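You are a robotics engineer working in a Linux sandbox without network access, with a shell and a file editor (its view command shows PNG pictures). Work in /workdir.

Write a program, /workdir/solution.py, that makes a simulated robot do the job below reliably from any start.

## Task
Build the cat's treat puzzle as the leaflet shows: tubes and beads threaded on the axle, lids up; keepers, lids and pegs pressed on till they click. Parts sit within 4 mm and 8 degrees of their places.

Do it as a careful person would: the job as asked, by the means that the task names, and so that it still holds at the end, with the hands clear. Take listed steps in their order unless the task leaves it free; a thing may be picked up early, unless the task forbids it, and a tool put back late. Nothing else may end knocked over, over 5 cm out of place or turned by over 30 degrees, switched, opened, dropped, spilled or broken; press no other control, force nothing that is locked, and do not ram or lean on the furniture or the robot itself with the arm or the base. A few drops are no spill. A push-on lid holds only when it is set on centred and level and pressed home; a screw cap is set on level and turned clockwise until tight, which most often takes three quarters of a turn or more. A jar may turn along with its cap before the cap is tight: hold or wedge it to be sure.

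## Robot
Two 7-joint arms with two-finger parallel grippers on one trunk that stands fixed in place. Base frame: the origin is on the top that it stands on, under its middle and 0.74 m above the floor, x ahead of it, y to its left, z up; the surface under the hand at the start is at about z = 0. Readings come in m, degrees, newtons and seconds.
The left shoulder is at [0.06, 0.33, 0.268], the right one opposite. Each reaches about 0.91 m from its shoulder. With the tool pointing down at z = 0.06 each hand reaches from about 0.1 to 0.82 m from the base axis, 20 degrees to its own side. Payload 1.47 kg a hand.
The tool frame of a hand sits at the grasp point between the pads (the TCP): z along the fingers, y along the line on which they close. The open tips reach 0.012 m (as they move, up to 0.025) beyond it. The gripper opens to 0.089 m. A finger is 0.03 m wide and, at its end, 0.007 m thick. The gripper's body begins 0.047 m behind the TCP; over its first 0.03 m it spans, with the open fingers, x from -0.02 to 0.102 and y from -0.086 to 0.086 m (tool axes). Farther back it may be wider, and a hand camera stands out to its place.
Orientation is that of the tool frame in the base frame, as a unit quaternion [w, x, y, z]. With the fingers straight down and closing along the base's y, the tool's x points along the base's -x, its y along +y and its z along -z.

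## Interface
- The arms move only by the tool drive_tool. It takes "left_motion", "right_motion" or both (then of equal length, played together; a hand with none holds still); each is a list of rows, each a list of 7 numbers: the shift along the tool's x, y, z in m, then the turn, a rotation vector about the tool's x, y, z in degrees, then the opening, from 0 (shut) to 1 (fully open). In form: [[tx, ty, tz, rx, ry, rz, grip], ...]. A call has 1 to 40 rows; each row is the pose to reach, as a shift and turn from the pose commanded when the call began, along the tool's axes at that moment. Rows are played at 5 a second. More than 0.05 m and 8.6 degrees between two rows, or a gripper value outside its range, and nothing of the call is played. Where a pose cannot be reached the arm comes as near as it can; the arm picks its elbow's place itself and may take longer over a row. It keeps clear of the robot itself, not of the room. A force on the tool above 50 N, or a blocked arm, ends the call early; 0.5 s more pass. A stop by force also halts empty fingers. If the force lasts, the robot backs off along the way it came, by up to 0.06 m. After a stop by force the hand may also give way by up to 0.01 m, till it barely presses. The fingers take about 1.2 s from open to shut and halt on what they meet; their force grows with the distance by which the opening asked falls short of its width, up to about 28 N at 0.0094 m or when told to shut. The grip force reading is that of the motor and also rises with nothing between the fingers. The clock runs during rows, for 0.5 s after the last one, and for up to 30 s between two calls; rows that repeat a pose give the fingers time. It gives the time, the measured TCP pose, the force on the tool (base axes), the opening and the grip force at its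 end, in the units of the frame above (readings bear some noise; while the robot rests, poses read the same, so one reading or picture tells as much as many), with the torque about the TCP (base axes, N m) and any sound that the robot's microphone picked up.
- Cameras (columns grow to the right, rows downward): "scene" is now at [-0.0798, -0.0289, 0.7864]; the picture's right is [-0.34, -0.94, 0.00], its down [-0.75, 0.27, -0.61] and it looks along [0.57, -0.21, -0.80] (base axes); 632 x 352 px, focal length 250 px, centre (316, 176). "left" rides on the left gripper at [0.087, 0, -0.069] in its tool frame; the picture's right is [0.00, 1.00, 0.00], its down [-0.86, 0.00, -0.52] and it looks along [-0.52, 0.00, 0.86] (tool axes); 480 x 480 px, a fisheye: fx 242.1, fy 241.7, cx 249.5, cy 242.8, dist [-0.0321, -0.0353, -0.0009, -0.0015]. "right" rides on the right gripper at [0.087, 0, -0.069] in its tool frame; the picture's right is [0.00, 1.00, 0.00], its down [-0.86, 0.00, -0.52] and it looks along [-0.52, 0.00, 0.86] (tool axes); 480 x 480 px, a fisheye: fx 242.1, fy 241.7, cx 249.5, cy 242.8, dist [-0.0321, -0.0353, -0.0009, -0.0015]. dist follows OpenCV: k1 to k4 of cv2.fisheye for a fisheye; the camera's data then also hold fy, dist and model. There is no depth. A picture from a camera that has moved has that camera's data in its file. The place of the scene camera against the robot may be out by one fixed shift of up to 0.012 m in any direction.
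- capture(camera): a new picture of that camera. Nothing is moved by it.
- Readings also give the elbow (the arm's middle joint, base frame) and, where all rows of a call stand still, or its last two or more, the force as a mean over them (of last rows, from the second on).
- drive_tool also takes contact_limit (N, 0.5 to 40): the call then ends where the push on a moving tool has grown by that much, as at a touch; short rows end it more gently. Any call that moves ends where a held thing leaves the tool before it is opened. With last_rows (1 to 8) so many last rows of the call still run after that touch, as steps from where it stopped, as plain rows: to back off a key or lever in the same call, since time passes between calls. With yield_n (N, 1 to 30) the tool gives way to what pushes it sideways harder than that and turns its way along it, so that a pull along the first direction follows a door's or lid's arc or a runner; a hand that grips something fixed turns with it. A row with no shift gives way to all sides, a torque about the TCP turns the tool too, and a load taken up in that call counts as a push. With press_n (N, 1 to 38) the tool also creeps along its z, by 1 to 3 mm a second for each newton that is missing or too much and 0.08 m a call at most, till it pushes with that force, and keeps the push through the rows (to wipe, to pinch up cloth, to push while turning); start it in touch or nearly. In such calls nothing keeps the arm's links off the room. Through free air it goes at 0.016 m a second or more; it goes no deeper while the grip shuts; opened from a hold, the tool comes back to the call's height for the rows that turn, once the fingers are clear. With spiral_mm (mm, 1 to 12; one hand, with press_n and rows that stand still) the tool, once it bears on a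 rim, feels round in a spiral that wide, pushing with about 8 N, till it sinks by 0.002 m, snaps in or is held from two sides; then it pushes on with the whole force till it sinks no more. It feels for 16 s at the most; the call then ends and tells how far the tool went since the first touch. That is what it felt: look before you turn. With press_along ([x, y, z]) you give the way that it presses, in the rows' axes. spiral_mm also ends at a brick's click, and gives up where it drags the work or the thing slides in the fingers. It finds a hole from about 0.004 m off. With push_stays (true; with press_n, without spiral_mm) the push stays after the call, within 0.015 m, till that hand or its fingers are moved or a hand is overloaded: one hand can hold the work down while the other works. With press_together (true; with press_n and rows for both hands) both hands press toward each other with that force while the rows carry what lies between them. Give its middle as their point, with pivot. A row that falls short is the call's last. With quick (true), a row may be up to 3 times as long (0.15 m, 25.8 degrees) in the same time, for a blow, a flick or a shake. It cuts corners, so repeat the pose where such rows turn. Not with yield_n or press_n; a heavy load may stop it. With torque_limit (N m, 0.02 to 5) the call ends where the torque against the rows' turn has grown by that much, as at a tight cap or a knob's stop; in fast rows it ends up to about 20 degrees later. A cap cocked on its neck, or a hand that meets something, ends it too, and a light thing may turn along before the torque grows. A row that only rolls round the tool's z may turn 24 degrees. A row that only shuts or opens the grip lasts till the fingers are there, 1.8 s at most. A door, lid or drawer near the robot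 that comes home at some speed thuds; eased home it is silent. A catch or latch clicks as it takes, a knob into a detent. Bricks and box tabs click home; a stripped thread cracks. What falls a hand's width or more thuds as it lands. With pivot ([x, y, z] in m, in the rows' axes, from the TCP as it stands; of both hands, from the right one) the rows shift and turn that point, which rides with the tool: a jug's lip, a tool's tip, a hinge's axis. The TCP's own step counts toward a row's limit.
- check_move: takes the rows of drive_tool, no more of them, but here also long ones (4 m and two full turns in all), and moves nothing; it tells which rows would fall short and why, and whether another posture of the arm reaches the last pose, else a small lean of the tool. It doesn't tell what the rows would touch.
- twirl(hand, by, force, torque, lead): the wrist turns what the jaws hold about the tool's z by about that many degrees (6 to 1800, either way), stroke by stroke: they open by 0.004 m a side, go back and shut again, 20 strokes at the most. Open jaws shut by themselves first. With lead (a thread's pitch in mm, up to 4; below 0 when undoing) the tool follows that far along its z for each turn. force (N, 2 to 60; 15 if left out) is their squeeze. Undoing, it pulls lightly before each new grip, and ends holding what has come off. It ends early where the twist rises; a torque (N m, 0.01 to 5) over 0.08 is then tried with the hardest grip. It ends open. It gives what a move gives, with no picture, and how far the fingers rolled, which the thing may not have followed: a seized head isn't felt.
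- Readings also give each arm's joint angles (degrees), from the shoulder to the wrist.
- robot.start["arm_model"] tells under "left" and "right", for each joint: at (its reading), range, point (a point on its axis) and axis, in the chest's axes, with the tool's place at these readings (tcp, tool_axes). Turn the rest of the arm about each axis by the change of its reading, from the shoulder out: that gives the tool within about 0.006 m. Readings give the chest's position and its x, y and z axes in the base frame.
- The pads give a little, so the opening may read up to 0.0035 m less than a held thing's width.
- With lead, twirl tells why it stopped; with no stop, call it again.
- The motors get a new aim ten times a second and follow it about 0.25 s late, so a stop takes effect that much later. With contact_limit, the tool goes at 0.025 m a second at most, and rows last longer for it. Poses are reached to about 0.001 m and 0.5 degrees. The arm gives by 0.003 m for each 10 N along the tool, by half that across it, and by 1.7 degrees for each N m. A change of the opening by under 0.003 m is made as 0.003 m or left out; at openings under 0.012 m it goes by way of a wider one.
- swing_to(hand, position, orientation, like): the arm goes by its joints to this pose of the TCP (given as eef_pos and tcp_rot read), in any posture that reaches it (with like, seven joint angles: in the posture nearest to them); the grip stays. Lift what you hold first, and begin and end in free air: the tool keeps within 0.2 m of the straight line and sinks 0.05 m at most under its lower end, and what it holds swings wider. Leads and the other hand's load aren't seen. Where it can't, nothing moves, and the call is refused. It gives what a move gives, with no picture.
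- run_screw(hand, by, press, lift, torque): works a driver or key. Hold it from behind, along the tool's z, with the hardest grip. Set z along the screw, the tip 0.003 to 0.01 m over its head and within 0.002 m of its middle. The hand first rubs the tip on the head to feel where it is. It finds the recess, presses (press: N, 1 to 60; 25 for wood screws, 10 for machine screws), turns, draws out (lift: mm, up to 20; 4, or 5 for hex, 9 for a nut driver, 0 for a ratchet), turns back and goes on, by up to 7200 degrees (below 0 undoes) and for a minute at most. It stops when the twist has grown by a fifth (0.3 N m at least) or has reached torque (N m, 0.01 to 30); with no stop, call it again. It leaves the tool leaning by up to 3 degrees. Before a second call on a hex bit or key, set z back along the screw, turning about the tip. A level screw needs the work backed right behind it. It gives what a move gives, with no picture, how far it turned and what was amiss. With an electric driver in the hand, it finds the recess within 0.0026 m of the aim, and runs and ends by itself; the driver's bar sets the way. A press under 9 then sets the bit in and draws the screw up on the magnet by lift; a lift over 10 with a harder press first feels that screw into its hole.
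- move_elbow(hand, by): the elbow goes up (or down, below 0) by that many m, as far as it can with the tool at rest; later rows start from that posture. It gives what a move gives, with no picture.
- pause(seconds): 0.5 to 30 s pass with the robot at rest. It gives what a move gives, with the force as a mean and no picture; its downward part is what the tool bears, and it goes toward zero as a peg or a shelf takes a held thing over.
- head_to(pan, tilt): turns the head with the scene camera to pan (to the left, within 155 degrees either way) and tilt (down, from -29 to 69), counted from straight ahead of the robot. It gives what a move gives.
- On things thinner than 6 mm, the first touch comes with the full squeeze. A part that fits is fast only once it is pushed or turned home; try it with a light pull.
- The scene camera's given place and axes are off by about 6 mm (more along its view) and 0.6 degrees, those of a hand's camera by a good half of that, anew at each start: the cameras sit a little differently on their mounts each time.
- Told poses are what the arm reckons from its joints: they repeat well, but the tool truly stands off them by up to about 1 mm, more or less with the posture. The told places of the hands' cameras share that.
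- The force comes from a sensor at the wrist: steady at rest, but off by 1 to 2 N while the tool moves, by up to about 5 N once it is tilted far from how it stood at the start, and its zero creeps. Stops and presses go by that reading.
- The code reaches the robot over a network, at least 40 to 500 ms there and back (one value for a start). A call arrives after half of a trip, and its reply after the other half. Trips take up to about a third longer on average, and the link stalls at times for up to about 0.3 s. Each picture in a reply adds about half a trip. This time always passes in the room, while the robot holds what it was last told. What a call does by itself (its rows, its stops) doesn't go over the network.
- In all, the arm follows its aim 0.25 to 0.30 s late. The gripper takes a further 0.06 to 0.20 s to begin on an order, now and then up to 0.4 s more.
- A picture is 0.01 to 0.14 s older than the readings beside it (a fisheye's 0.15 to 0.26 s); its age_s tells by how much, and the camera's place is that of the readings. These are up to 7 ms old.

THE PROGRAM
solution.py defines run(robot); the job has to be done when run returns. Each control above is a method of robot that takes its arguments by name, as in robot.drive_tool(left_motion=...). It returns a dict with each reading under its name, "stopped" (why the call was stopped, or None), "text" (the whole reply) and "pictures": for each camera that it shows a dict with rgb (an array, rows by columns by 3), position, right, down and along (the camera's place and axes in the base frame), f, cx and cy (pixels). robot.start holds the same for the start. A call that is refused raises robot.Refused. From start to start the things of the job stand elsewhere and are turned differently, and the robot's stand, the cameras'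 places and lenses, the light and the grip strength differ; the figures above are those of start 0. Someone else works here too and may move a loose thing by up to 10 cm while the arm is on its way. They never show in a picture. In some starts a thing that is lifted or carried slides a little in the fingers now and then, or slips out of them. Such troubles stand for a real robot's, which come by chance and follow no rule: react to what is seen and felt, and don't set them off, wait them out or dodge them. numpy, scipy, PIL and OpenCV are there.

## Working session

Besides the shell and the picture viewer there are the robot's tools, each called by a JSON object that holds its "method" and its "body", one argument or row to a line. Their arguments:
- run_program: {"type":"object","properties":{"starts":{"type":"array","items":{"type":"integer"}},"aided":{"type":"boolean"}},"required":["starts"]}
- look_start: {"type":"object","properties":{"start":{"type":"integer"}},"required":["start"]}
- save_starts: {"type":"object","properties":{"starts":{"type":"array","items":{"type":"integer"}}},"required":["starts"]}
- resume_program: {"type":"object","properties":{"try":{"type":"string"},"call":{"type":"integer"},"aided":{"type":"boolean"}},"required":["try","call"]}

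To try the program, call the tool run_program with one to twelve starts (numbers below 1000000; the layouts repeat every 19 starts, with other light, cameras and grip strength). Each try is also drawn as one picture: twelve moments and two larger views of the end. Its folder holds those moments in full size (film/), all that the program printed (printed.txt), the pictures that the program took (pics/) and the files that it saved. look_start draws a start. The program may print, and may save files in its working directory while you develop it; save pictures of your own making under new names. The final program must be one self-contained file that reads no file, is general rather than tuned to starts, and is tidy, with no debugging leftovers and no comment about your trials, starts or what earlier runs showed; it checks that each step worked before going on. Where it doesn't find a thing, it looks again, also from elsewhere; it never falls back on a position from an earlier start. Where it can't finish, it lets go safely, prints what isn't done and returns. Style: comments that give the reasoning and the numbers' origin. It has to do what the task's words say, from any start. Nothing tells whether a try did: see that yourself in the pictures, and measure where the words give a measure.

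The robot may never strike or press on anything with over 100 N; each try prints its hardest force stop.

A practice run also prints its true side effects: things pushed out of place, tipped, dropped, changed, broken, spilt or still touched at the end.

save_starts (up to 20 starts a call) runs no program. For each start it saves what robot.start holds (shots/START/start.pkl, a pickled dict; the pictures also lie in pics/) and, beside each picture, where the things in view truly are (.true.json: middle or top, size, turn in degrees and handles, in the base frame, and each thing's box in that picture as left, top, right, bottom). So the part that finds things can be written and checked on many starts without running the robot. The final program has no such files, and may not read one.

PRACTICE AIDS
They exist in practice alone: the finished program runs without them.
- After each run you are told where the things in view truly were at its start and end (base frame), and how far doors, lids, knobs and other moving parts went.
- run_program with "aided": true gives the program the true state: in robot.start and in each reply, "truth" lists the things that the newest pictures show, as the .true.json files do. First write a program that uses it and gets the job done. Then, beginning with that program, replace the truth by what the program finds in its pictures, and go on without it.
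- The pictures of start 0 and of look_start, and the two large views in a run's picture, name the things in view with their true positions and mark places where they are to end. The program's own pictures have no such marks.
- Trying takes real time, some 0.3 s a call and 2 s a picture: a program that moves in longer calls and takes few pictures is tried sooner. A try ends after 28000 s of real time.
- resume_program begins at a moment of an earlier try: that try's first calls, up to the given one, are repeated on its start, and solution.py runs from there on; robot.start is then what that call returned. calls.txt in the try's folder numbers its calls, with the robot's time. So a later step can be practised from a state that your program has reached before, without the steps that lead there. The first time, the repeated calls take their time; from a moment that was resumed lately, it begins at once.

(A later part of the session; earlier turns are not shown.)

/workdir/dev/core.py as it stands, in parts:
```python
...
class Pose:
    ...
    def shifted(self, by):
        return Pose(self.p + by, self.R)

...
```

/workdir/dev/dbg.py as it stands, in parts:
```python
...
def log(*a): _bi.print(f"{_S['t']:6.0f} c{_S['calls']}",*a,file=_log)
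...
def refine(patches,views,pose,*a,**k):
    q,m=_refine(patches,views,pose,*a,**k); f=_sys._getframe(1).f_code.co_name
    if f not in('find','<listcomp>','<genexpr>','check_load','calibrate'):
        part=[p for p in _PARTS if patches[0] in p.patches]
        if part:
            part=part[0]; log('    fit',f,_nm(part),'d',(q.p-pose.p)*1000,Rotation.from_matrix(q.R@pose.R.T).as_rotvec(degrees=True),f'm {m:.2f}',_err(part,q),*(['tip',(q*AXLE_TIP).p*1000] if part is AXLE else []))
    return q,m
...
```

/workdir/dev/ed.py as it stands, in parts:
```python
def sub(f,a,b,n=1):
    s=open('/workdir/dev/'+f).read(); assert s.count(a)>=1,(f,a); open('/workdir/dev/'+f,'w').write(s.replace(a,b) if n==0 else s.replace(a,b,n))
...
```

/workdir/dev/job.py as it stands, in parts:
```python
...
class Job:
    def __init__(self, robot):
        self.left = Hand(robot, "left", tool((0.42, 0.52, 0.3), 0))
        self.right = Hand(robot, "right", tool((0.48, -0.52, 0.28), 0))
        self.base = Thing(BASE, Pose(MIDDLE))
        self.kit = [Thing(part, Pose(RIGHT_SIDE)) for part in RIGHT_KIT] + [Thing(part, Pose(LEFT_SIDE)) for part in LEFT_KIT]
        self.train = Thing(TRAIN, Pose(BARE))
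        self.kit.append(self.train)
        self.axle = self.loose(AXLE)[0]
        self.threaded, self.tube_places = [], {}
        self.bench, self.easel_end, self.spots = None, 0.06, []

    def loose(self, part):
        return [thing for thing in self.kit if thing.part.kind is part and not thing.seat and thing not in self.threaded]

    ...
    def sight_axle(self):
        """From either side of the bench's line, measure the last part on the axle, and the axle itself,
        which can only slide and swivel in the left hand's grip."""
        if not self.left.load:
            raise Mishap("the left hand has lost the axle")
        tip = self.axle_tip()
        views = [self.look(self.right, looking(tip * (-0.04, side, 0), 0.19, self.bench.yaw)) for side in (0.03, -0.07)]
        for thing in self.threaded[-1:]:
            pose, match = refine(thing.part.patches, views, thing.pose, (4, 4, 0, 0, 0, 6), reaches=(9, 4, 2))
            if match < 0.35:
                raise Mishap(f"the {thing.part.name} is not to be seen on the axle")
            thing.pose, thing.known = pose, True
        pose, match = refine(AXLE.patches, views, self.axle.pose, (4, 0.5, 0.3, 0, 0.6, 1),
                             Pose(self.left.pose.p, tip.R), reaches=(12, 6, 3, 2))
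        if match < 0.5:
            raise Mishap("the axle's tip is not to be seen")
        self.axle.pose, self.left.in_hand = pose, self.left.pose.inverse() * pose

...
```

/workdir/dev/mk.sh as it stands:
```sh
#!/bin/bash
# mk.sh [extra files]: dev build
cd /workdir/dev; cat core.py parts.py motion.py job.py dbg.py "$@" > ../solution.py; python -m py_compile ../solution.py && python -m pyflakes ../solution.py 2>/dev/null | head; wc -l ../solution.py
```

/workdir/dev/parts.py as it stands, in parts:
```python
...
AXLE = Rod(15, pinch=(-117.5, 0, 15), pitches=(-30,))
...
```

```bash
cd /workdir/dev; python - <<'P'
from ed import *
sub('job.py','''        self.axle = self.loose(AXLE)[0]
        self.threaded, self.tube_places = [], {}
''','''        self.threaded, self.tube_places = [], {}
        self.axle = self.loose(AXLE)[0]
''',1)
P
./mk.sh; cat ed.py; sed -n 1,60p fake.py
```

```text
1644 ../solution.py
def sub(f,a,b,n=1):
    s=open('/workdir/dev/'+f).read(); assert s.count(a)>=1,(f,a); open('/workdir/dev/'+f,'w').write(s.replace(a,b) if n==0 else s.replace(a,b,n))
def between(f,a,b,new):
    s=open('/workdir/dev/'+f).read(); i=s.index(a); j=s.index(b,i); open('/workdir/dev/'+f,'w').write(s[:i]+new+s[j:])
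# dry run: kinematic fake robot, perception replaced by truth
import pickle,json,sys,os,numpy as np
os.makedirs('/tmp/fk',exist_ok=True); os.chdir('/tmp/fk')
exec(''.join(open('/workdir/dev/'+f).read() for f in('core.py','parts.py','motion.py','job.py')))
np.set_printoptions(precision=3,suppress=True)
n=int(sys.argv[1]); start=pickle.load(open(f'/workdir/shots/{n}/start.pkl','rb'))
T={}
for c in ('scene','left','right'):
    for t in json.load(open(f'/workdir/shots/{n}/pics/000_{c}.true.json'))['things']: T[(t['name'],round(t['centre'][0],2),round(t['centre'][1],2))]=t
class Robot:
    def __init__(s): s.start=start; s.state=dict(start); s.state['stopped']=None; s.rows=0; s.calls=0
    def put(s,h,p):
        x,y,z,w=Rotation.from_matrix(p.R).as_quat(); s.state[h+'_eef_pos']=p.p.tolist(); s.state[h+'_tcp_rot']=[w,x,y,z]
    def swing_to(s,hand,position,orientation,like): s.state[hand+'_eef_pos']=position; s.state[hand+'_tcp_rot']=orientation; return dict(s.state)
    def move_elbow(s,**k): return dict(s.state)
    def drive_tool(s,**k):
        for h in (job.left,job.right):
            rows=k.get(h.side+'_motion')
            if not rows: continue
            assert len(rows)<=40; last=h.pose; s.rows+=len(rows)+3; s.calls+=1
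            for i,r in enumerate(rows):
                p=h.pose.nudged(np.r_[r[:3],np.radians(r[3:6])]); d=last.inverse()*p; last=p
                assert np.linalg.norm(d.p)<0.05 and np.degrees(Rotation.from_matrix(d.R).magnitude())<8.6 and 0<=r[6]<=1,(d.p,r)
                if i%4==3 or i==len(rows)-1:
                    j,m=h.elbow_up(p)
                    if m>1e-3 or abs(j[6])>165: print('  UNREACH',h.side,p.p,round(heading(p)),j.round(),round(m,3),sys._getframe(3).f_code.co_name,sys._getframe(4).f_code.co_name)
            s.put(h.side,p); f=sys._getframe(3)
            s.state[h.side+'_gripper_width']=max(r[6]*FULL_OPENING,h.load.part.width if h.load else f.f_locals['part'].width if f.f_code.co_name=='close_on' else 0)
            s.state['heard']='snap' if f.f_code.co_name=='press' else None
            if f.f_code.co_name=='travel' and V: print('    travel',h.side[0],h.load and h.load.part.name,'z',len(sys._getframe(2).f_locals['goals']),round(sys._getframe(2).f_locals['goals'][0].p[2],3),p.p,round(heading(p)),j.round())
        return dict(s.state)
V=len(sys.argv)>2
robot=Robot(); job=Job(robot)
class FV:
    def __init__(s,h): s.screens=[]; s.eye=Pose(h.pose*CAMERA)
Hand.picture=lambda h:FV(h)
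def refine(patches,views,pose,*a,**k): return pose,1
Rod.check=lambda s,v,p:(p,1)
KEY={'upright':'upright','keeper':'axle keeper','lid':'tube lid','peg':'maze peg','bead':'spacer bead','cup':'paw cup','axle':'axle','base':'cat puzzle base','green tube':'green treat tube','orange tube':'orange treat tube','purple tube':'purple treat tube'}
def tp(t):
    if t['name']=='axle': return standing(t['centre'],wrap(t['yaw'],180))
    return standing([*t['centre'][:2],t['foot_top_z'][0]],t['yaw']-(90 if t['name']=='upright' else 0))
def find(s,*a):
    F=[(tp(t),1) for t in T.values() if t['name']==KEY[s.name]]
    return F+[(F[0][0].shifted([0.03*k,0.05,0]),1) for k in range(4)]
Part.find=Rod.find=find
Job.seek_base=lambda s,v:s.put_base(find(BASE)[0][0])
def fit(a,c,r): return np.zeros(c),1
Job.pocket_side=lambda s,t:1 if t.pose.p[0]<max(u.pose.p[0] for u in s.kit[:2] if not u.seat) or s.placed(UPRIGHT) else -1
def lob(s):
    g=s.loose(GREEN)[0].pose.p; s.bench=standing((min(g[0]-0.13,0.34),0.23 if n==14 else 0.19,0),100); s.easel_end=0.06 if n==14 else 0.01
Job.lay_out_bench=lob
att=Job.attempt
def attempt(s,step,*a):
    if V: print(step.__name__,robot.calls,robot.rows//5)
    att(s,step,*a)
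Job.attempt=attempt
job.build(); print(n,'ok',robot.calls,robot.rows/5)
```

{"method": "run_program", "body": {
  "starts": [11],
  "aided": true
}}

```text
start 11: the program ran to its end; ended at 286 s after 172 calls; force stops 0; side effects: cz axle is still touched; cz tube2 is still touched; picture: runs/020_start11/film.png
truly, at the start (base frame, m): cat puzzle base middle [0.562, -0.209, 0.021], turned 75.0 degrees; upright middle [0.445, -0.635, 0.072], turned 90.0 degrees; upright middle [0.525, -0.635, 0.072], turned -90.0 degrees; axle middle [0.555, 0.037, 0.023], turned -3.0 degrees; orange treat tube middle [0.559, 0.117, 0.052], turned 87.0 degrees; green treat tube middle [0.459, 0.122, 0.052], turned 87.0 degrees; purple treat tube middle [0.659, 0.112, 0.052], turned 87.0 degrees; spacer bead middle [0.635, -0.645, 0.018], turned 90.0 degrees; spacer bead middle [0.635, -0.585, 0.018], turned 90.0 degrees; paw cup middle [0.635, -0.495, 0.025], turned 90.0 degrees; axle keeper middle [0.445, -0.565, 0.016], turned 90.0 degrees; axle keeper middle [0.525, -0.565, 0.016], turned 90.0 degrees; tube lid middle [0.664, 0.202, 0.015], turned 87.0 degrees; tube lid middle [0.564, 0.207, 0.015], turned 87.0 degrees; tube lid middle [0.464, 0.212, 0.015], turned 87.0 degrees; maze peg middle [0.435, -0.51, 0.03], turned 90.0 degrees
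truly, at the end (base frame, m): cat puzzle base middle [0.562, -0.209, 0.021], turned 75.0 degrees; upright middle [0.484, -0.307, 0.079], turned 75.0 degrees; upright middle [0.542, -0.085, 0.079], turned -105.0 degrees; axle middle [0.314, 0.305, 0.066], turned -80.0 degrees; orange treat tube middle [0.559, 0.117, 0.052], turned 87.0 degrees; green treat tube middle [0.459, 0.122, 0.052], turned 87.0 degrees; purple treat tube middle [0.34, 0.159, 0.047], turned 100.0 degrees; tube lid middle [0.664, 0.202, 0.015], turned 87.0 degrees; tube lid middle [0.564, 0.207, 0.015], turned 87.0 degrees; tube lid middle [0.464, 0.212, 0.015], turned 87.0 degrees; cat puzzle board middle [0.56, 0.132, 0.012], turned 87.0 degrees; cat puzzle leaflet middle [0.264, -0.226, 0.133], turned 92.0 degrees
286 630, in _att
    return _attempt(j,step,*a)
  File "solution.py", line 1502, in attempt
    step(*args)
    ~~~~^^^^^^^
  File "solution.py", line 1402, in thread_tube
    self.thread(free)
    ~~~~~~~~~~~^^^^^^
  File "solution.py", line 1359, in thread
    hand.steer(at(-0.003, offset))
    ~~~~~~~~~~^^^^^^^^^^^^^^^^^^^^
  File "solution.py", line 1597, in _g
    r=f(s,*a,**k); after(s,r,*a); return r
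                   ~~~~~^^^^^^^^
  File "solution.py", line 1600, in <lambda>
    _wrap(Hand,'steer',lambda s,r,*a:log('     steer',s.pose.p*1000,'lag',(s.aim.p-s.pose.p)*1000,'F',s.force,'M',np.array(r[s.side+'_moment'])*10,*(['FL',np.array(r['left_wrist_force'])] if _S['job'].left.load else [])))
                                                                                                                           ~^^^^^^^^^^^^^^^^^^
TypeError: 'NoneType' object is not subscriptable

286 end 172 calls 36 pics
```

```bash
cd /workdir/dev; python - <<'P'
from ed import *
sub('dbg.py',"np.array(r[s.side+'_moment'])*10,*(['FL',np.array(r['left_wrist_force'])]","np.array(s.reply[s.side+'_moment'])*10,*(['FL',np.array(s.reply['left_wrist_force'])]",1)
P
./mk.sh; cut -c1-190 ../runs/020_start11/log.txt | grep -v "truth [a-z]" | head -150
```

```text
1644 ../solution.py
     0 c0 STEP 1 swing 
     3 c1    swing_to left None [-26. -14.  -1. 120.  -0.  74. -28.]
     3 c1 STEP 2 swing 
     6 c2    swing_to right None [-31.  -3.   7. 112.   0.  72. -25.]
     6 c2 STEP 3 set_out right  
    11 c6   pic 1 r overlook<seek_base<calibrate<set_out
    11 c6     fit seek_base base d [-0.6  0.2  2.9] [ 0.   0.  -2.8] m 1.00 vs truth [3.4 0.2 2.4 0.2]
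    17 c10   pic 2 r calibrate<set_out
    23 c14   pic 3 r calibrate<set_out
    28 c18   pic 4 r calibrate<set_out
    35 c22   pic 5 r calibrate<set_out
    41 c26   pic 6 r calibrate<set_out
    41 c26  CAL right [ 0.4  2.5  3.8 -2.3 -2.1  2.3] vs truth [-0.4 -0.6 -0.5  0.1]
    46 c29   pic 7 r overlook<survey<set_out
    49 c32   pic 8 r overlook<survey<set_out
    49 c32     find cup
    58 c35   pic 9 r overlook<survey<set_out
    61 c38   pic 10 r overlook<survey<set_out
    61 c38 STEP 4 set_out left  
    71 c43   pic 11 l overlook<seek_base<calibrate<set_out
    71 c43     fit seek_base base d [ 1.6  1.4 -9.1] [0.  0.  2.9] m 0.97 vs truth [ 4.2  0.8 -9.6 -0.1]
    77 c47   pic 12 l calibrate<set_out
    83 c51   pic 13 l calibrate<set_out
    88 c55   pic 14 l calibrate<set_out
    94 c57    move_elbow left 0.038933631165208704 [ 17.  38.  24.  83.  18.  50. -76.]
    96 c59   pic 15 l calibrate<set_out
   100 c63   pic 16 l calibrate<set_out
   100 c63  CAL left [-0.   1.1 -8.9 -2.1  8.6 -1.8] vs truth [ 0.  -0.5 -0.5 -0. ]
   105 c66   pic 17 l overlook<survey<set_out
   108 c69   pic 18 l overlook<survey<set_out
   108 c69 STEP 5 lay_out_bench
   118 c72   pic 19 l overlook<lay_out_bench
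   118 c72  BENCH [335. 190.   0.] -0.008000000000000016
   118 c72 STEP 6 fit_upright
   125 c77   pic 20 r pocket_side<fit_upright
   125 c77     fit check upright d [0.1 0.3 0. ] [0.  0.  1.5] m 0.86 vs truth [-0.5 -0.4  0.  -0.1]
   125 c77  pocket -1 -0.05079438920924898
   130 c80   pic 21 r pick<take_by<fit_upright
   130 c80     fit check upright d [ 0.9 -0.1  0. ] [0.  0.  0.2] m 0.98 vs truth [ 0.4 -0.5  0.   0.2]
   134 c82     touch close_on<pick<take_by< short 0.6 [ 525.8 -635.5  108.6] F [0.  0.  0.2]
   136 c83     grip 0.000 w 0.0158 F [-0.2  0.1  0.3] J [-11  26 -24 105  13  52 -42]
   143 c86   pic 22 r carry_over<lower<fit_upright
   143 c86     load upright slid [0. 0. 0.] refit [-0.1  0.6 -0.3] m 0.96 vs truth [ 1.1 -1.1 -0.2  0.3]
   143 c86     fit check_base base d [ 0.  -0.5  0. ] [0.  0.  0.3] m 1.00 vs truth [ 0.1 -1.1 -0.5  0.3]
   149 c88    STOP stopped in row 21 (right hand): the force on the tool changed by as mu None drive<touch<lower<fit_upright
   149 c88     touch lower<fit_upright short 6.0 [543.9 -85.8 115.6] F [ 0.8 -0.6  1.2]
   150 c89     grip 0.030 w 0.03 F [ 0.1 -0.1  0.3] J [ 28  21  -1 108   1  51  41]
   153 c92   pic 23 r confirm<fit_upright
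   153 c92     fit check_base base d [-0.3  0.1  0. ] [0.  0.  0.2] m 1.00 vs truth [-0.2 -0.9 -0.5  0.5]
   153 c92     fit check upright d [ 1.5 -0.2  0. ] [ 0.   0.  -0.3] m 0.90 vs truth [ 1.8 -0.8  0.   0.2]
   153 c92 STEP 7 fit_upright
   160 c95    move_elbow right 0.02491979084102236 [  0. -15. -47. 143.  25.  27. -67.]
   161 c97   pic 24 r pocket_side<fit_upright
   161 c97     fit check upright d [-0.3  0.3  0. ] [0.  0.  0.1] m 0.80 vs truth [-0.7  0.1  0.  -0.2]
   161 c97  pocket 1 -0.24300914638358392
   164 c100   pic 25 r pick<take_by<fit_upright
   164 c100     fit check upright d [ 0.9 -0.2  0. ] [0.  0.  0.2] m 0.97 vs truth [ 0.1 -0.1  0.  -0.1]
   169 c102     touch close_on<pick<take_by< short -0.5 [ 445.2 -635.1  107.5] F [-0.2 -0.1  0.5]
   171 c103     grip 0.000 w 0.0158 F [-0.1 -0.3  0.8] J [ -4  16 -35 121  13  46 -47]
   176 c106   pic 26 r carry_over<lower<fit_upright
   176 c106     load upright slid [0. 0. 0.] refit [-0.1 -0.   0. ] m 0.94 vs truth [ 1.1 -0.5 -0.1 -0.3]
   176 c106     fit check_base base d [-0.5  1.5  0. ] [ 0.   0.  -0.5] m 1.00 vs truth [-0.7  0.5 -0.5  0. ]
   180 c108    STOP stopped in row 13 (right hand): the force on the tool changed by as mu None drive<touch<lower<fit_upright
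   180 c108     touch lower<fit_upright short 28.2 [ 483.6 -307.1  137.9] F [ 1.3 -0.6  0.5]
   182 c110   pic 27 r lower<fit_upright
   182 c110     load upright slid [0. 0. 0.] refit [-0.8  0.2  0.6] m 0.94 vs truth [ 0.7 -0.3  0.2 -0.1]
   189 c113    STOP stopped in row 21 (right hand): the force on the tool changed by as mu None drive<touch<lower<fit_upright
   189 c113     touch lower<fit_upright short 6.0 [ 485.1 -307.5  115.7] F [-0.2 -0.6  0.9]
   190 c114     grip 0.030 w 0.03 F [ 0.1 -0.3  0.4] J [ 16   2 -13 135   0  44  18]
   194 c117   pic 28 r confirm<fit_upright
   194 c117     fit check_base base d [-0.  -0.1  0. ] [0.  0.  0.1] m 1.00 vs truth [-0.7  0.4 -0.5  0.1]
   194 c117     fit check upright d [ 1.6 -0.4  0. ] [0.  0.  0.1] m 0.84 vs truth [ 0.9 -0.7  0.   0.2]
   194 c117 STEP 8 thread_tube purple tube 
   203 c122   pic 29 l pick<take_by<take<thread_tube
   203 c122     fit check purple tube d [-0.5  0.3  0. ] [ 0.   0.  -0.3] m 0.97 vs truth [ 0.2 -0.3  0.  -0.5]
   208 c124     touch close_on<pick<take_by< short -0.6 [659.4 111.8  63.4] F [-0.1  0.3  0. ]
   210 c125     grip 0.000 w 0.0399 F [0.1 0.4 0.1] J [ 36  45 -22  82  18  56  96]
   220 c128    STOP stopped in row 16 (left hand): the force on the tool changed by as muc None drive<touch<set_down<thread_tube
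   220 c128     touch set_down<thread_tube short 3.6 [344.  139.8  55.2] F [-0.6  0.4  0.7]
   222 c129     grip 0.058 w 0.0587 F [-0.4  0.3  0.2] J [ 55  -4 -22 155  -4  29 137]
   230 c134   pic 30 l pick<present_axle<thread_tube
   230 c134     rod m 0.99 true z [0.018, 0.028] vs truth [3.6 0.  0.  0.2]
   234 c136     touch close_on<pick<present_ short -0.1 [441.5  42.   38.4] F [-1.1  0.3  0. ]
   235 c137     grip 0.000 w 0.0096 F [-0.7  0.7  0. ] J [ 62  18 -26 137 -78  10 111]
   246 c141    move_elbow left 0.2419600244036066 [  -4.  -18.  -39.  161.   19.   51. -134.]
   253 c145   pic 31 r sight_axle<present_axle<thread_tube
   258 c149   pic 32 r sight_axle<present_axle<thread_tube
   258 c149     fit sight_axle axle d [-1.   3.7 -0.5] [ 0.2  0.  -0.1] m 1.00 true z [0.061, 0.071] vs truth [-0.  -0.2 -0.8 -0.2] tip [334.1 194.1  65.2]
   263 c154   pic 33 r sight_axle<thread_tube
   267 c158   pic 34 r sight_axle<thread_tube
   267 c158     fit sight_axle axle d [0.2 0.  0.1] [-0.  -0.   0.1] m 1.00 true z [0.06, 0.073] vs truth [0.3 0.1 0.  0. ] tip [334.7 189.4  67.3]
   272 c162   pic 35 r pick<thread_tube
   272 c162     fit check purple tube d [0.2 0.1 0. ] [0.  0.  0.4] m 0.99 vs truth [0.3 0.  0.  0.4]
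   276 c164     touch close_on<pick<thread_t short 0.2 [344.  140.3  56.2] F [0.2 0.1 0. ]
   278 c165     grip 0.000 w 0.0399 F [0.3 0.2 0.2] J [ 53  23   4 122  32  24 -72]
   282 c169   pic 36 r thread<thread_tube
   282 c169     load purple tube slid [0. 0. 0.] refit [-0.1 -1.  -1.2] m 0.58 vs truth [-0.4  0.3 -0.5  0. ]
   286 c172 !! 630, in _att
    return _attempt(j,step,*a)
  File "solution.py", line 1502, in attempt
    step(*args)
    ~~~~^^^^^^^
  File "solution.py", line 1402, in thread_tube
    self.thread(free)
    ~~~~~~~~~~~^^^^^^
  File "solution.py", line 1359, in thread
    hand.steer(at(-0.003, offset))
    ~~~~~~~~~~^^^^^^^^^^^^^^^^^^^^
  File "solution.py", line 1597, in _g
    r=f(s,*a,**k); after(s,r,*a); return r
                   ~~~~~^^^^^^^^
  File "solution.py", line 1600, in <lambda>
    _wrap(Hand,'steer',lambda s,r,*a:log('     steer',s.pose.p*1000,'lag',(s.aim.p-s.pose.p)*1000,'F',s.force,'M',np.array(r[s.side+'_moment'])*10,*(['FL',np.array(r['left_wrist_force'])] if
                                                                                                                           ~^^^^^^^^^^^^^^^^^^
TypeError: 'NoneType' object is not subscriptable

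   286 c172 !! end 172 calls 36 pics
```

{"method": "run_program", "body": {
  "starts": [11,25,16,19],
  "aided": true
}}

```text
start 11: the program ran to its end; ended at 608 s after 382 calls; force stops 0; side effects: none; picture: runs/021_start11/film.png
truly, at the start (base frame, m): cat puzzle base middle [0.562, -0.209, 0.021], turned 75.0 degrees; upright middle [0.445, -0.635, 0.072], turned 90.0 degrees; upright middle [0.525, -0.635, 0.072], turned -90.0 degrees; axle middle [0.555, 0.037, 0.023], turned -3.0 degrees; orange treat tube middle [0.559, 0.117, 0.052], turned 87.0 degrees; green treat tube middle [0.459, 0.122, 0.052], turned 87.0 degrees; purple treat tube middle [0.659, 0.112, 0.052], turned 87.0 degrees; spacer bead middle [0.635, -0.645, 0.018], turned 90.0 degrees; spacer bead middle [0.635, -0.585, 0.018], turned 90.0 degrees; paw cup middle [0.635, -0.495, 0.025], turned 90.0 degrees; axle keeper middle [0.445, -0.565, 0.016], turned 90.0 degrees; axle keeper middle [0.525, -0.565, 0.016], turned 90.0 degrees; tube lid middle [0.664, 0.202, 0.015], turned 87.0 degrees; tube lid middle [0.564, 0.207, 0.015], turned 87.0 degrees; tube lid middle [0.464, 0.212, 0.015], turned 87.0 degrees; maze peg middle [0.435, -0.51, 0.03], turned 90.0 degrees
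truly, at the end (base frame, m): cat puzzle base middle [0.561, -0.209, 0.021], turned 75.0 degrees; upright middle [0.484, -0.307, 0.079], turned 75.0 degrees; upright middle [0.542, -0.085, 0.079], turned -105.0 degrees; axle middle [0.32, 0.273, 0.063], turned -80.0 degrees; orange treat tube middle [0.35, 0.108, 0.044], turned 111.0 degrees; green treat tube middle [0.323, 0.258, 0.044], turned 100.0 degrees; purple treat tube middle [0.31, 0.332, 0.044], turned 100.0 degrees; spacer bead middle [0.316, 0.295, 0.062], turned 10.0 degrees; spacer bead middle [0.334, 0.194, 0.062], turned 10.0 degrees; paw cup middle [0.635, -0.495, 0.025], turned 90.0 degrees; axle keeper middle [0.445, -0.565, 0.016], turned 90.0 degrees; axle keeper middle [0.525, -0.565, 0.016], turned 90.0 degrees; tube lid middle [0.664, 0.202, 0.015], turned 87.0 degrees; tube lid middle [0.564, 0.207, 0.015], turned 87.0 degrees; tube lid middle [0.464, 0.212, 0.015], turned 87.0 degrees; maze peg middle [0.435, -0.51, 0.03], turned 90.0 degrees
541 thread_tube: the bead is not to be seen on the axle
552 thread_tube: the bead is not to be seen on the axle
562 thread_tube: the bead is not to be seen on the axle
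573 thread_tube: the bead is not to be seen on the axle
583 thread_tube: the bead is not to be seen on the axle
594 thread_tube: the bead is not to be seen on the axle
608 Not done: orange tube, centring the axle, letting go of the axle, hanging the axle, spacing the tubes, first keeper, second keeper, lid on the orange tube, lid on the green tube, lid on the purple tube, peg 1, peg 2, peg 3, peg 4, cup
608 end 382 calls 63 pics

start 25: the program ran to its end; ended at 710 s after 376 calls; force stops 0; side effects: none; picture: runs/021_start25/film.png
truly, at the start (base frame, m): cat puzzle base middle [0.495, -0.232, 0.021], turned 86.0 degrees; upright middle [0.455, -0.633, 0.072], turned 93.0 degrees; upright middle [0.534, -0.629, 0.072], turned -87.0 degrees; axle middle [0.549, 0.039, 0.023], turned 3.0 degrees; orange treat tube middle [0.545, 0.119, 0.052], turned 93.0 degrees; green treat tube middle [0.445, 0.114, 0.052], turned 93.0 degrees; purple treat tube middle [0.645, 0.124, 0.052], turned 93.0 degrees; spacer bead middle [0.645, -0.634, 0.018], turned 93.0 degrees; spacer bead middle [0.642, -0.574, 0.018], turned 93.0 degrees; paw cup middle [0.637, -0.484, 0.025], turned 93.0 degrees; axle keeper middle [0.451, -0.563, 0.016], turned 93.0 degrees; axle keeper middle [0.531, -0.559, 0.016], turned 93.0 degrees; tube lid middle [0.64, 0.214, 0.015], turned 93.0 degrees; tube lid middle [0.54, 0.209, 0.015], turned 93.0 degrees; tube lid middle [0.44, 0.203, 0.015], turned 93.0 degrees; maze peg middle [0.438, -0.509, 0.03], turned 93.0 degrees
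truly, at the end (base frame, m): cat puzzle base middle [0.495, -0.232, 0.021], turned 86.0 degrees; upright middle [0.437, -0.342, 0.079], turned 86.0 degrees; upright middle [0.454, -0.113, 0.079], turned -94.0 degrees; axle middle [0.298, 0.272, 0.063], turned -80.0 degrees; orange treat tube middle [0.328, 0.108, 0.044], turned 101.0 degrees; green treat tube middle [0.301, 0.257, 0.044], turned 99.0 degrees; purple treat tube middle [0.288, 0.331, 0.044], turned 100.0 degrees; spacer bead middle [0.294, 0.294, 0.062], turned 10.0 degrees; spacer bead middle [0.312, 0.192, 0.062], turned 10.0 degrees; paw cup middle [0.637, -0.484, 0.025], turned 93.0 degrees; axle keeper middle [0.451, -0.563, 0.016], turned 93.0 degrees; axle keeper middle [0.531, -0.559, 0.016], turned 93.0 degrees; tube lid middle [0.64, 0.214, 0.015], turned 93.0 degrees; tube lid middle [0.54, 0.209, 0.015], turned 93.0 degrees; tube lid middle [0.44, 0.203, 0.015], turned 93.0 degrees; maze peg middle [0.438, -0.509, 0.03], turned 93.0 degrees
622 thread_tube: the bead is not to be seen on the axle
636 thread_tube: the bead is not to be seen on the axle
650 thread_tube: the bead is not to be seen on the axle
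665 thread_tube: the bead is not to be seen on the axle
679 thread_tube: the bead is not to be seen on the axle
694 thread_tube: the bead is not to be seen on the axle
710 Not done: orange tube, centring the axle, letting go of the axle, hanging the axle, spacing the tubes, first keeper, second keeper, lid on the orange tube, lid on the green tube, lid on the purple tube, peg 1, peg 2, peg 3, peg 4, cup
710 end 376 calls 61 pics

start 16: the program ran to its end; ended at 683 s after 414 calls; force stops 0; side effects: none; picture: runs/021_start16/film.png
truly, at the start (base frame, m): cat puzzle base middle [0.522, -0.225, 0.021], turned 89.0 degrees; upright middle [0.445, -0.635, 0.072], turned 90.0 degrees; upright middle [0.525, -0.635, 0.072], turned -90.0 degrees; axle middle [0.583, 0.045, 0.023], turned 2.0 degrees; orange treat tube middle [0.58, 0.125, 0.052], turned 92.0 degrees; green treat tube middle [0.48, 0.121, 0.052], turned 92.0 degrees; purple treat tube middle [0.68, 0.128, 0.052], turned 92.0 degrees; spacer bead middle [0.635, -0.645, 0.018], turned 90.0 degrees; spacer bead middle [0.635, -0.585, 0.018], turned 90.0 degrees; paw cup middle [0.635, -0.495, 0.025], turned 90.0 degrees; axle keeper middle [0.445, -0.565, 0.016], turned 90.0 degrees; axle keeper middle [0.525, -0.565, 0.016], turned 90.0 degrees; tube lid middle [0.677, 0.218, 0.015], turned 92.0 degrees; tube lid middle [0.577, 0.215, 0.015], turned 92.0 degrees; tube lid middle [0.477, 0.211, 0.015], turned 92.0 degrees; maze peg middle [0.435, -0.51, 0.03], turned 90.0 degrees
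truly, at the end (base frame, m): cat puzzle base middle [0.522, -0.225, 0.021], turned 89.0 degrees; upright middle [0.47, -0.339, 0.079], turned 89.0 degrees; upright middle [0.473, -0.109, 0.079], turned -91.0 degrees; axle middle [0.326, 0.276, 0.063], turned -80.0 degrees; orange treat tube middle [0.355, 0.111, 0.044], turned 98.0 degrees; green treat tube middle [0.332, 0.243, 0.044], turned 100.0 degrees; purple treat tube middle [0.318, 0.318, 0.044], turned 100.0 degrees; spacer bead middle [0.34, 0.196, 0.062], turned 10.0 degrees; spacer bead middle [0.325, 0.28, 0.062], turned 10.0 degrees; paw cup middle [0.635, -0.495, 0.025], turned 90.0 degrees; axle keeper middle [0.445, -0.565, 0.016], turned 90.0 degrees; axle keeper middle [0.525, -0.565, 0.016], turned 90.0 degrees; tube lid middle [0.677, 0.218, 0.015], turned 92.0 degrees; tube lid middle [0.577, 0.215, 0.015], turned 92.0 degrees; tube lid middle [0.477, 0.211, 0.015], turned 92.0 degrees; maze peg middle [0.435, -0.51, 0.03], turned 90.0 degrees
365 thread_bead: the bead slipped out of the fingers
612 thread_tube: the bead is not to be seen on the axle
623 thread_tube: the bead is not to be seen on the axle
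634 thread_tube: the bead is not to be seen on the axle
646 thread_tube: the bead is not to be seen on the axle
657 thread_tube: the bead is not to be seen on the axle
669 thread_tube: the bead is not to be seen on the axle
683 Not done: orange tube, centring the axle, letting go of the axle, hanging the axle, spacing the tubes, first keeper, second keeper, lid on the orange tube, lid on the green tube, lid on the purple tube, peg 1, peg 2, peg 3, peg 4, cup
683 end 414 calls 70 pics

start 19: the program ran to its end; ended at 630 s after 368 calls; force stops 0; side effects: none; picture: runs/021_start19/film.png
truly, at the start (base frame, m): cat puzzle base middle [0.542, -0.225, 0.021], turned 108.0 degrees; upright middle [0.454, -0.643, 0.072], turned 94.0 degrees; upright middle [0.534, -0.638, 0.072], turned -86.0 degrees; axle middle [0.548, 0.026, 0.023], turned 5.0 degrees; orange treat tube middle [0.541, 0.106, 0.052], turned 95.0 degrees; green treat tube middle [0.442, 0.097, 0.052], turned 95.0 degrees; purple treat tube middle [0.641, 0.115, 0.052], turned 95.0 degrees; spacer bead middle [0.644, -0.64, 0.018], turned 94.0 degrees; spacer bead middle [0.64, -0.581, 0.018], turned 94.0 degrees; paw cup middle [0.635, -0.491, 0.025], turned 94.0 degrees; axle keeper middle [0.45, -0.573, 0.016], turned 94.0 degrees; axle keeper middle [0.529, -0.568, 0.016], turned 94.0 degrees; tube lid middle [0.633, 0.204, 0.015], turned 95.0 degrees; tube lid middle [0.534, 0.196, 0.015], turned 95.0 degrees; tube lid middle [0.434, 0.187, 0.015], turned 95.0 degrees; maze peg middle [0.436, -0.519, 0.03], turned 94.0 degrees
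truly, at the end (base frame, m): cat puzzle base middle [0.542, -0.225, 0.021], turned 108.0 degrees; upright middle [0.531, -0.35, 0.079], turned 108.0 degrees; upright middle [0.458, -0.131, 0.079], turned -72.0 degrees; axle middle [0.292, 0.272, 0.063], turned -80.0 degrees; orange treat tube middle [0.32, 0.108, 0.044], turned 103.0 degrees; green treat tube middle [0.296, 0.251, 0.044], turned 100.0 degrees; purple treat tube middle [0.281, 0.331, 0.044], turned 100.0 degrees; spacer bead middle [0.289, 0.288, 0.062], turned 10.0 degrees; spacer bead middle [0.306, 0.192, 0.062], turned 10.0 degrees; paw cup middle [0.634, -0.491, 0.025], turned 94.0 degrees; axle keeper middle [0.449, -0.573, 0.016], turned 94.0 degrees; axle keeper middle [0.529, -0.568, 0.016], turned 94.0 degrees; tube lid middle [0.633, 0.204, 0.015], turned 95.0 degrees; tube lid middle [0.534, 0.196, 0.015], turned 95.0 degrees; tube lid middle [0.434, 0.187, 0.015], turned 95.0 degrees; maze peg middle [0.436, -0.519, 0.03], turned 94.0 degrees
558 thread_tube: the bead is not to be seen on the axle
569 thread_tube: the bead is not to be seen on the axle
581 thread_tube: the bead is not to be seen on the axle
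592 thread_tube: the bead is not to be seen on the axle
604 thread_tube: the bead is not to be seen on the axle
615 thread_tube: the bead is not to be seen on the axle
630 Not done: orange tube, centring the axle, letting go of the axle, hanging the axle, spacing the tubes, first keeper, second keeper, lid on the orange tube, lid on the green tube, lid on the purple tube, peg 1, peg 2, peg 3, peg 4, cup
630 end 368 calls 59 pics
```

```bash
cd /workdir/runs; for r in 021_start11 021_start16; do echo $r; grep -E "STEP|sight_axle (bead|axle|green|purple)|!!|identified|spot|find " $r/log.txt | sed -n '9,60p' | cut -c1-170; done
```

```text
021_start11
   132 c80 STEP 6 fit_upright
   168 c101 STEP 7 fit_upright
   202 c121 STEP 8 thread_tube purple tube 
   267 c153     fit sight_axle axle d [-0.8  4.5 -0.9] [ 0.4  0.1 -0. ] m 1.00 true z [0.061, 0.072] vs truth [-0.1  0.4 -0.7 -0.1] tip [334.1 193.7  65.4]
   276 c162     fit sight_axle axle d [-0.1 -0.2 -0.3] [ 0.1  0.  -0. ] m 1.00 true z [0.06, 0.073] vs truth [-0.5  0.8 -1.2 -0.1] tip [334.7 190.1  66.8]
   320 c194 STEP 9 thread_bead
   329 c202     fit sight_axle purple tube d [ 0.8  0.1 -0. ] [ 0.   0.  -0.5] m 0.96 vs truth [ 0.1 -0.4 -1.  -0.6]
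   329 c202     fit sight_axle axle d [-0.   0.  -0.9] [ 0.4  0.1 -0. ] m 1.00 true z [0.06, 0.071] vs truth [-0.5  0.8 -0.2 -0.1] tip [334.7 190.   64.9]
   373 c227 STEP 10 thread_tube green tube 
   406 c246     fit sight_axle bead d [-0.4  0.3  0. ] [-0.   0.   1.9] m 0.97 tilt 90 vs truth [ 0.1 -1.4  0.5  0. ]
   406 c246     fit sight_axle axle d [ 0.   0.  -0.9] [ 0.4  0.1 -0. ] m 0.96 true z [0.06, 0.07] vs truth [-0.5  0.7 -1.1 -0.2] tip [334.6 189.9  63.1]
   451 c279 STEP 11 thread_bead
   460 c287     fit sight_axle green tube d [ 0. -0.  0.] [0.  0.  0.1] m 0.95 vs truth [ 0.9 -0.5  0.  -0. ]
   460 c287     fit sight_axle axle d [ 0.2 -0.3  0. ] [-0.  -0.   0.1] m 1.00 true z [0.059, 0.07] vs truth [-0.3  0.4 -0.1 -0.1] tip [335.  189.7  63.2]
   504 c312 STEP 12 advance_axle
   507 c313 STEP 13 thread_tube orange tube 
   541 c332     fit sight_axle bead d [0. 0. 0.] [0. 0. 0.] m 0.00 tilt 90 vs truth [-6.  30.5  1.   0. ]
   541 c332 !! thread_tube: the bead is not to be seen on the axle
   552 c341     fit sight_axle bead d [0. 0. 0.] [0. 0. 0.] m 0.00 tilt 91 vs truth [-6.  30.5  2.   0. ]
   552 c341 !! thread_tube: the bead is not to be seen on the axle
   562 c350     fit sight_axle bead d [0. 0. 0.] [0. 0. 0.] m 0.00 tilt 91 vs truth [-6.  30.5  2.   0. ]
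   562 c350 !! thread_tube: the bead is not to be seen on the axle
   573 c359     fit sight_axle bead d [0. 0. 0.] [0. 0. 0.] m 0.00 tilt 91 vs truth [-6.  30.5  2.   0. ]
   573 c359 !! thread_tube: the bead is not to be seen on the axle
   583 c368     fit sight_axle bead d [0. 0. 0.] [0. 0. 0.] m 0.00 tilt 91 vs truth [-6.  30.5  2.   0. ]
   583 c368 !! thread_tube: the bead is not to be seen on the axle
   594 c377     fit sight_axle bead d [0. 0. 0.] [0. 0. 0.] m 0.00 tilt 91 vs truth [-6.  30.5  2.   0. ]
   594 c377 !! thread_tube: the bead is not to be seen on the axle
   594 c377 STEP 14 retire
   608 c382 !! Not done: orange tube, centring the axle, letting go of the axle, hanging the axle, spacing the tubes, first keeper, second keeper, lid on the orange tube,
   608 c382 !! end 382 calls 63 pics
021_start16
   210 c120 STEP 8 thread_tube purple tube 
   280 c155     fit sight_axle axle d [-1.2  4.4 -9.5] [ 4.5  0.8 -0.2] m 1.00 true z [0.042, 0.071] tilt 5 vs truth [ 0.  -0.1 -0.3  0.1] tip [339.6 196.6  47.1]
   290 c164     fit sight_axle axle d [-0.1  0.  -0.2] [ 0.1  0.  -0.1] m 1.00 true z [0.06, 0.072] vs truth [ 0.3 -0.  -0.5  0.1] tip [340.8 192.3  66. ]
   336 c196 STEP 9 thread_bead
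   344 c204     fit sight_axle purple tube d [-0.3 -0.4  0. ] [0. 0. 0.] m 0.88 vs truth [ 0.3 -0.5  0.   0.1]
   344 c204     fit sight_axle axle d [-0.   0.5 -1.2] [0.6 0.1 0.1] m 1.00 true z [0.059, 0.072] vs truth [-0.7  0.4 -1.7  0.1] tip [341.  192.7  63.7]
   365 c212 !! thread_bead: the bead slipped out of the fingers
   379 c221     fit sight_axle purple tube d [-1.8 13.9  0. ] [ 0.  0. -5.] m 0.77 vs truth [ 1.4 -1.6  0.  -4.9]
   379 c221     fit sight_axle axle d [-0.1  0.1 -0.1] [0.1 0.  0. ] m 1.00 true z [0.059, 0.072] vs truth [ 0.2  0.5 -1.8  0.1] tip [340.9 192.8  63.5]
   388 c227     find bead 0.80 tilt 90 [-0.6 -0.3  0.5  0. ]
   388 c227     find bead#1 1.00 tilt 90 [-0.4 -0.2  0.2 89.9]
   388 c227    identified bead#1 [ 710.6 -165.2    0. ] 15
   400 c235     find bead 0.51 tilt 90 [-0.1 -1.1  0.5  0. ]
   400 c235     find bead#1 1.00 tilt 90 [-0.2 -0.2  0.2 90. ]
   400 c235    identified bead#1 [ 710.8 -165.2    0. ] 15
   440 c260 STEP 10 thread_tube green tube 
   470 c279     fit sight_axle bead#1 d [ 0.6 -0.4  0. ] [-0.  -0.  -0.1] m 1.00 tilt 91 vs truth [-0.2 -0.6  0.9 88.4]
   470 c279     fit sight_axle axle d [-0.1  0.  -0.1] [ 0.1  0.  -0.1] m 0.98 true z [0.058, 0.072] vs truth [ 0.1  0.4 -1.   0.1] tip [340.7 192.8  63.2]
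   516 c311 STEP 11 thread_bead
   526 c319     fit sight_axle green tube d [-0.3  0.8  0. ] [ 0.   0.  -0.1] m 0.86 vs truth [-0.3  0.8  0.  -0.1]
   526 c319     fit sight_axle axle d [ 0.  -0.2 -0.2] [0.1 0.  0. ] m 1.00 true z [0.058, 0.072] vs truth [ 0.1  0.2 -1.2  0.1] tip [340.7 192.5  62.8]
   573 c344 STEP 12 advance_axle
   577 c345 STEP 13 thread_tube orange tube 
   612 c364     fit sight_axle bead d [0. 0. 0.] [0. 0. 0.] m 0.00 tilt 91 vs truth [-5.3 32.   2.4  0. ]
   612 c364 !! thread_tube: the bead is not to be seen on the axle
   623 c373     fit sight_axle bead d [0. 0. 0.] [0. 0. 0.] m 0.00 tilt 91 vs truth [-5.3 32.   2.4  0. ]
   623 c373 !! thread_tube: the bead is not to be seen on the axle
   634 c382     fit sight_axle bead d [0. 0. 0.] [0. 0. 0.] m 0.00 tilt 91 vs truth [-5.3 32.   3.4  0. ]
   634 c382 !! thread_tube: the bead is not to be seen on the axle
   646 c391     fit sight_axle bead d [0. 0. 0.] [0. 0. 0.] m 0.00 tilt 91 vs truth [-5.3 32.   3.4  0. ]
   646 c391 !! thread_tube: the bead is not to be seen on the axle
   657 c400     fit sight_axle bead d [0. 0. 0.] [0. 0. 0.] m 0.00 tilt 91 vs truth [-5.3 32.   3.4  0. ]
   657 c400 !! thread_tube: the bead is not to be seen on the axle
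   669 c409     fit sight_axle bead d [0. 0. 0.] [0. 0. 0.] m 0.00 tilt 91 vs truth [-5.3 32.   3.4  0. ]
   669 c409 !! thread_tube: the bead is not to be seen on the axle
   669 c409 STEP 14 retire
   683 c414 !! Not done: orange tube, centring the axle, letting go of the axle, hanging the axle, spacing the tubes, first keeper, second keeper, lid on the orange tube,
   683 c414 !! end 414 calls 70 pics
```

```bash
cd /workdir/runs; awk '$1>=340 && $1<=382' 021_start16/log.txt | cut -c1-200; cd ../dev; python - <<'P'
from ed import *
sub('job.py','''            pose, match = refine(thing.part.patches, views, thing.pose, (4, 4, 0, 0, 0, 6), reaches=(9, 4, 2))
''','''            # A bead hangs on the axle and rides along with it, so it is looked for further on as well.
            pose, match = max((refine(thing.part.patches, views, thing.pose.shifted(slid * tip.R[:, 0]),
                                      (4, 4, 0, 0, 0, 6), reaches=(9, 4, 2)) for slid in (0, -0.016, -0.033, 0.016)),
                              key=lambda fitted: fitted[1])
''',1)
P
```

```text
   340 c200   pic 38 r sight_axle<thread_bead
   340 c200       truth purple treat tube [0.328, 0.265, 0.045] yaw 100.0 tilt 1
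   344 c204   pic 39 r sight_axle<thread_bead
   344 c204     fit sight_axle purple tube d [-0.3 -0.4  0. ] [0. 0. 0.] m 0.88 vs truth [ 0.3 -0.5  0.   0.1]
   344 c204     fit sight_axle axle d [-0.   0.5 -1.2] [0.6 0.1 0.1] m 1.00 true z [0.059, 0.072] vs truth [-0.7  0.4 -1.7  0.1] tip [341.  192.7  63.7]
   352 c208   pic 40 r pick<take_by<take<thread_bead
   352 c208     fit check bead d [-0.6 -0.3  0. ] [0. 0. 0.] m 0.87 vs truth [-0.7 -0.6 -0.5  0. ]
   356 c210     touch close_on<pick<take_by< short 0.2 [ 627.4 -585.    38. ] F [0.3 0.5 0.6]
   358 c211     grip 0.000 w 0.0187 F [0.4 0.4 0.8] J [   1   38  -29  112  114   32 -121]
   365 c212    STOP stopped in row 22 (right hand): the held thing left the tool; the comm thud drive<head_for<travel<thread<thread_bead
   365 c212 !! thread_bead: the bead slipped out of the fingers
   375 c217   pic 41 r sight_axle<thread_bead
   375 c217       truth purple treat tube [0.326, 0.276, 0.044] yaw 100.0 tilt 1
   379 c221   pic 42 r sight_axle<thread_bead
   379 c221       truth purple treat tube [0.325, 0.28, 0.044] yaw 100.0 tilt 1
   379 c221     fit sight_axle purple tube d [-1.8 13.9  0. ] [ 0.  0. -5.] m 0.77 vs truth [ 1.4 -1.6  0.  -4.9]
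   379 c221     fit sight_axle axle d [-0.1  0.1 -0.1] [0.1 0.  0. ] m 1.00 true z [0.059, 0.072] vs truth [ 0.2  0.5 -1.8  0.1] tip [340.9 192.8  63.5]
```

```bash
cd /workdir/dev; ./mk.sh; cat > sm.sh <<'E'
#!/bin/bash
# sm.sh RUN : mishaps per start
for d in ../runs/$1_start*; do echo "== $d"; grep -E '!!|STOP.*(thud|left the|50 N|blocked)|HEARD.*thud' $d/log.txt | cut -c1-${2:-150}; done
E
chmod +x sm.sh
```

```text
1647 ../solution.py
```

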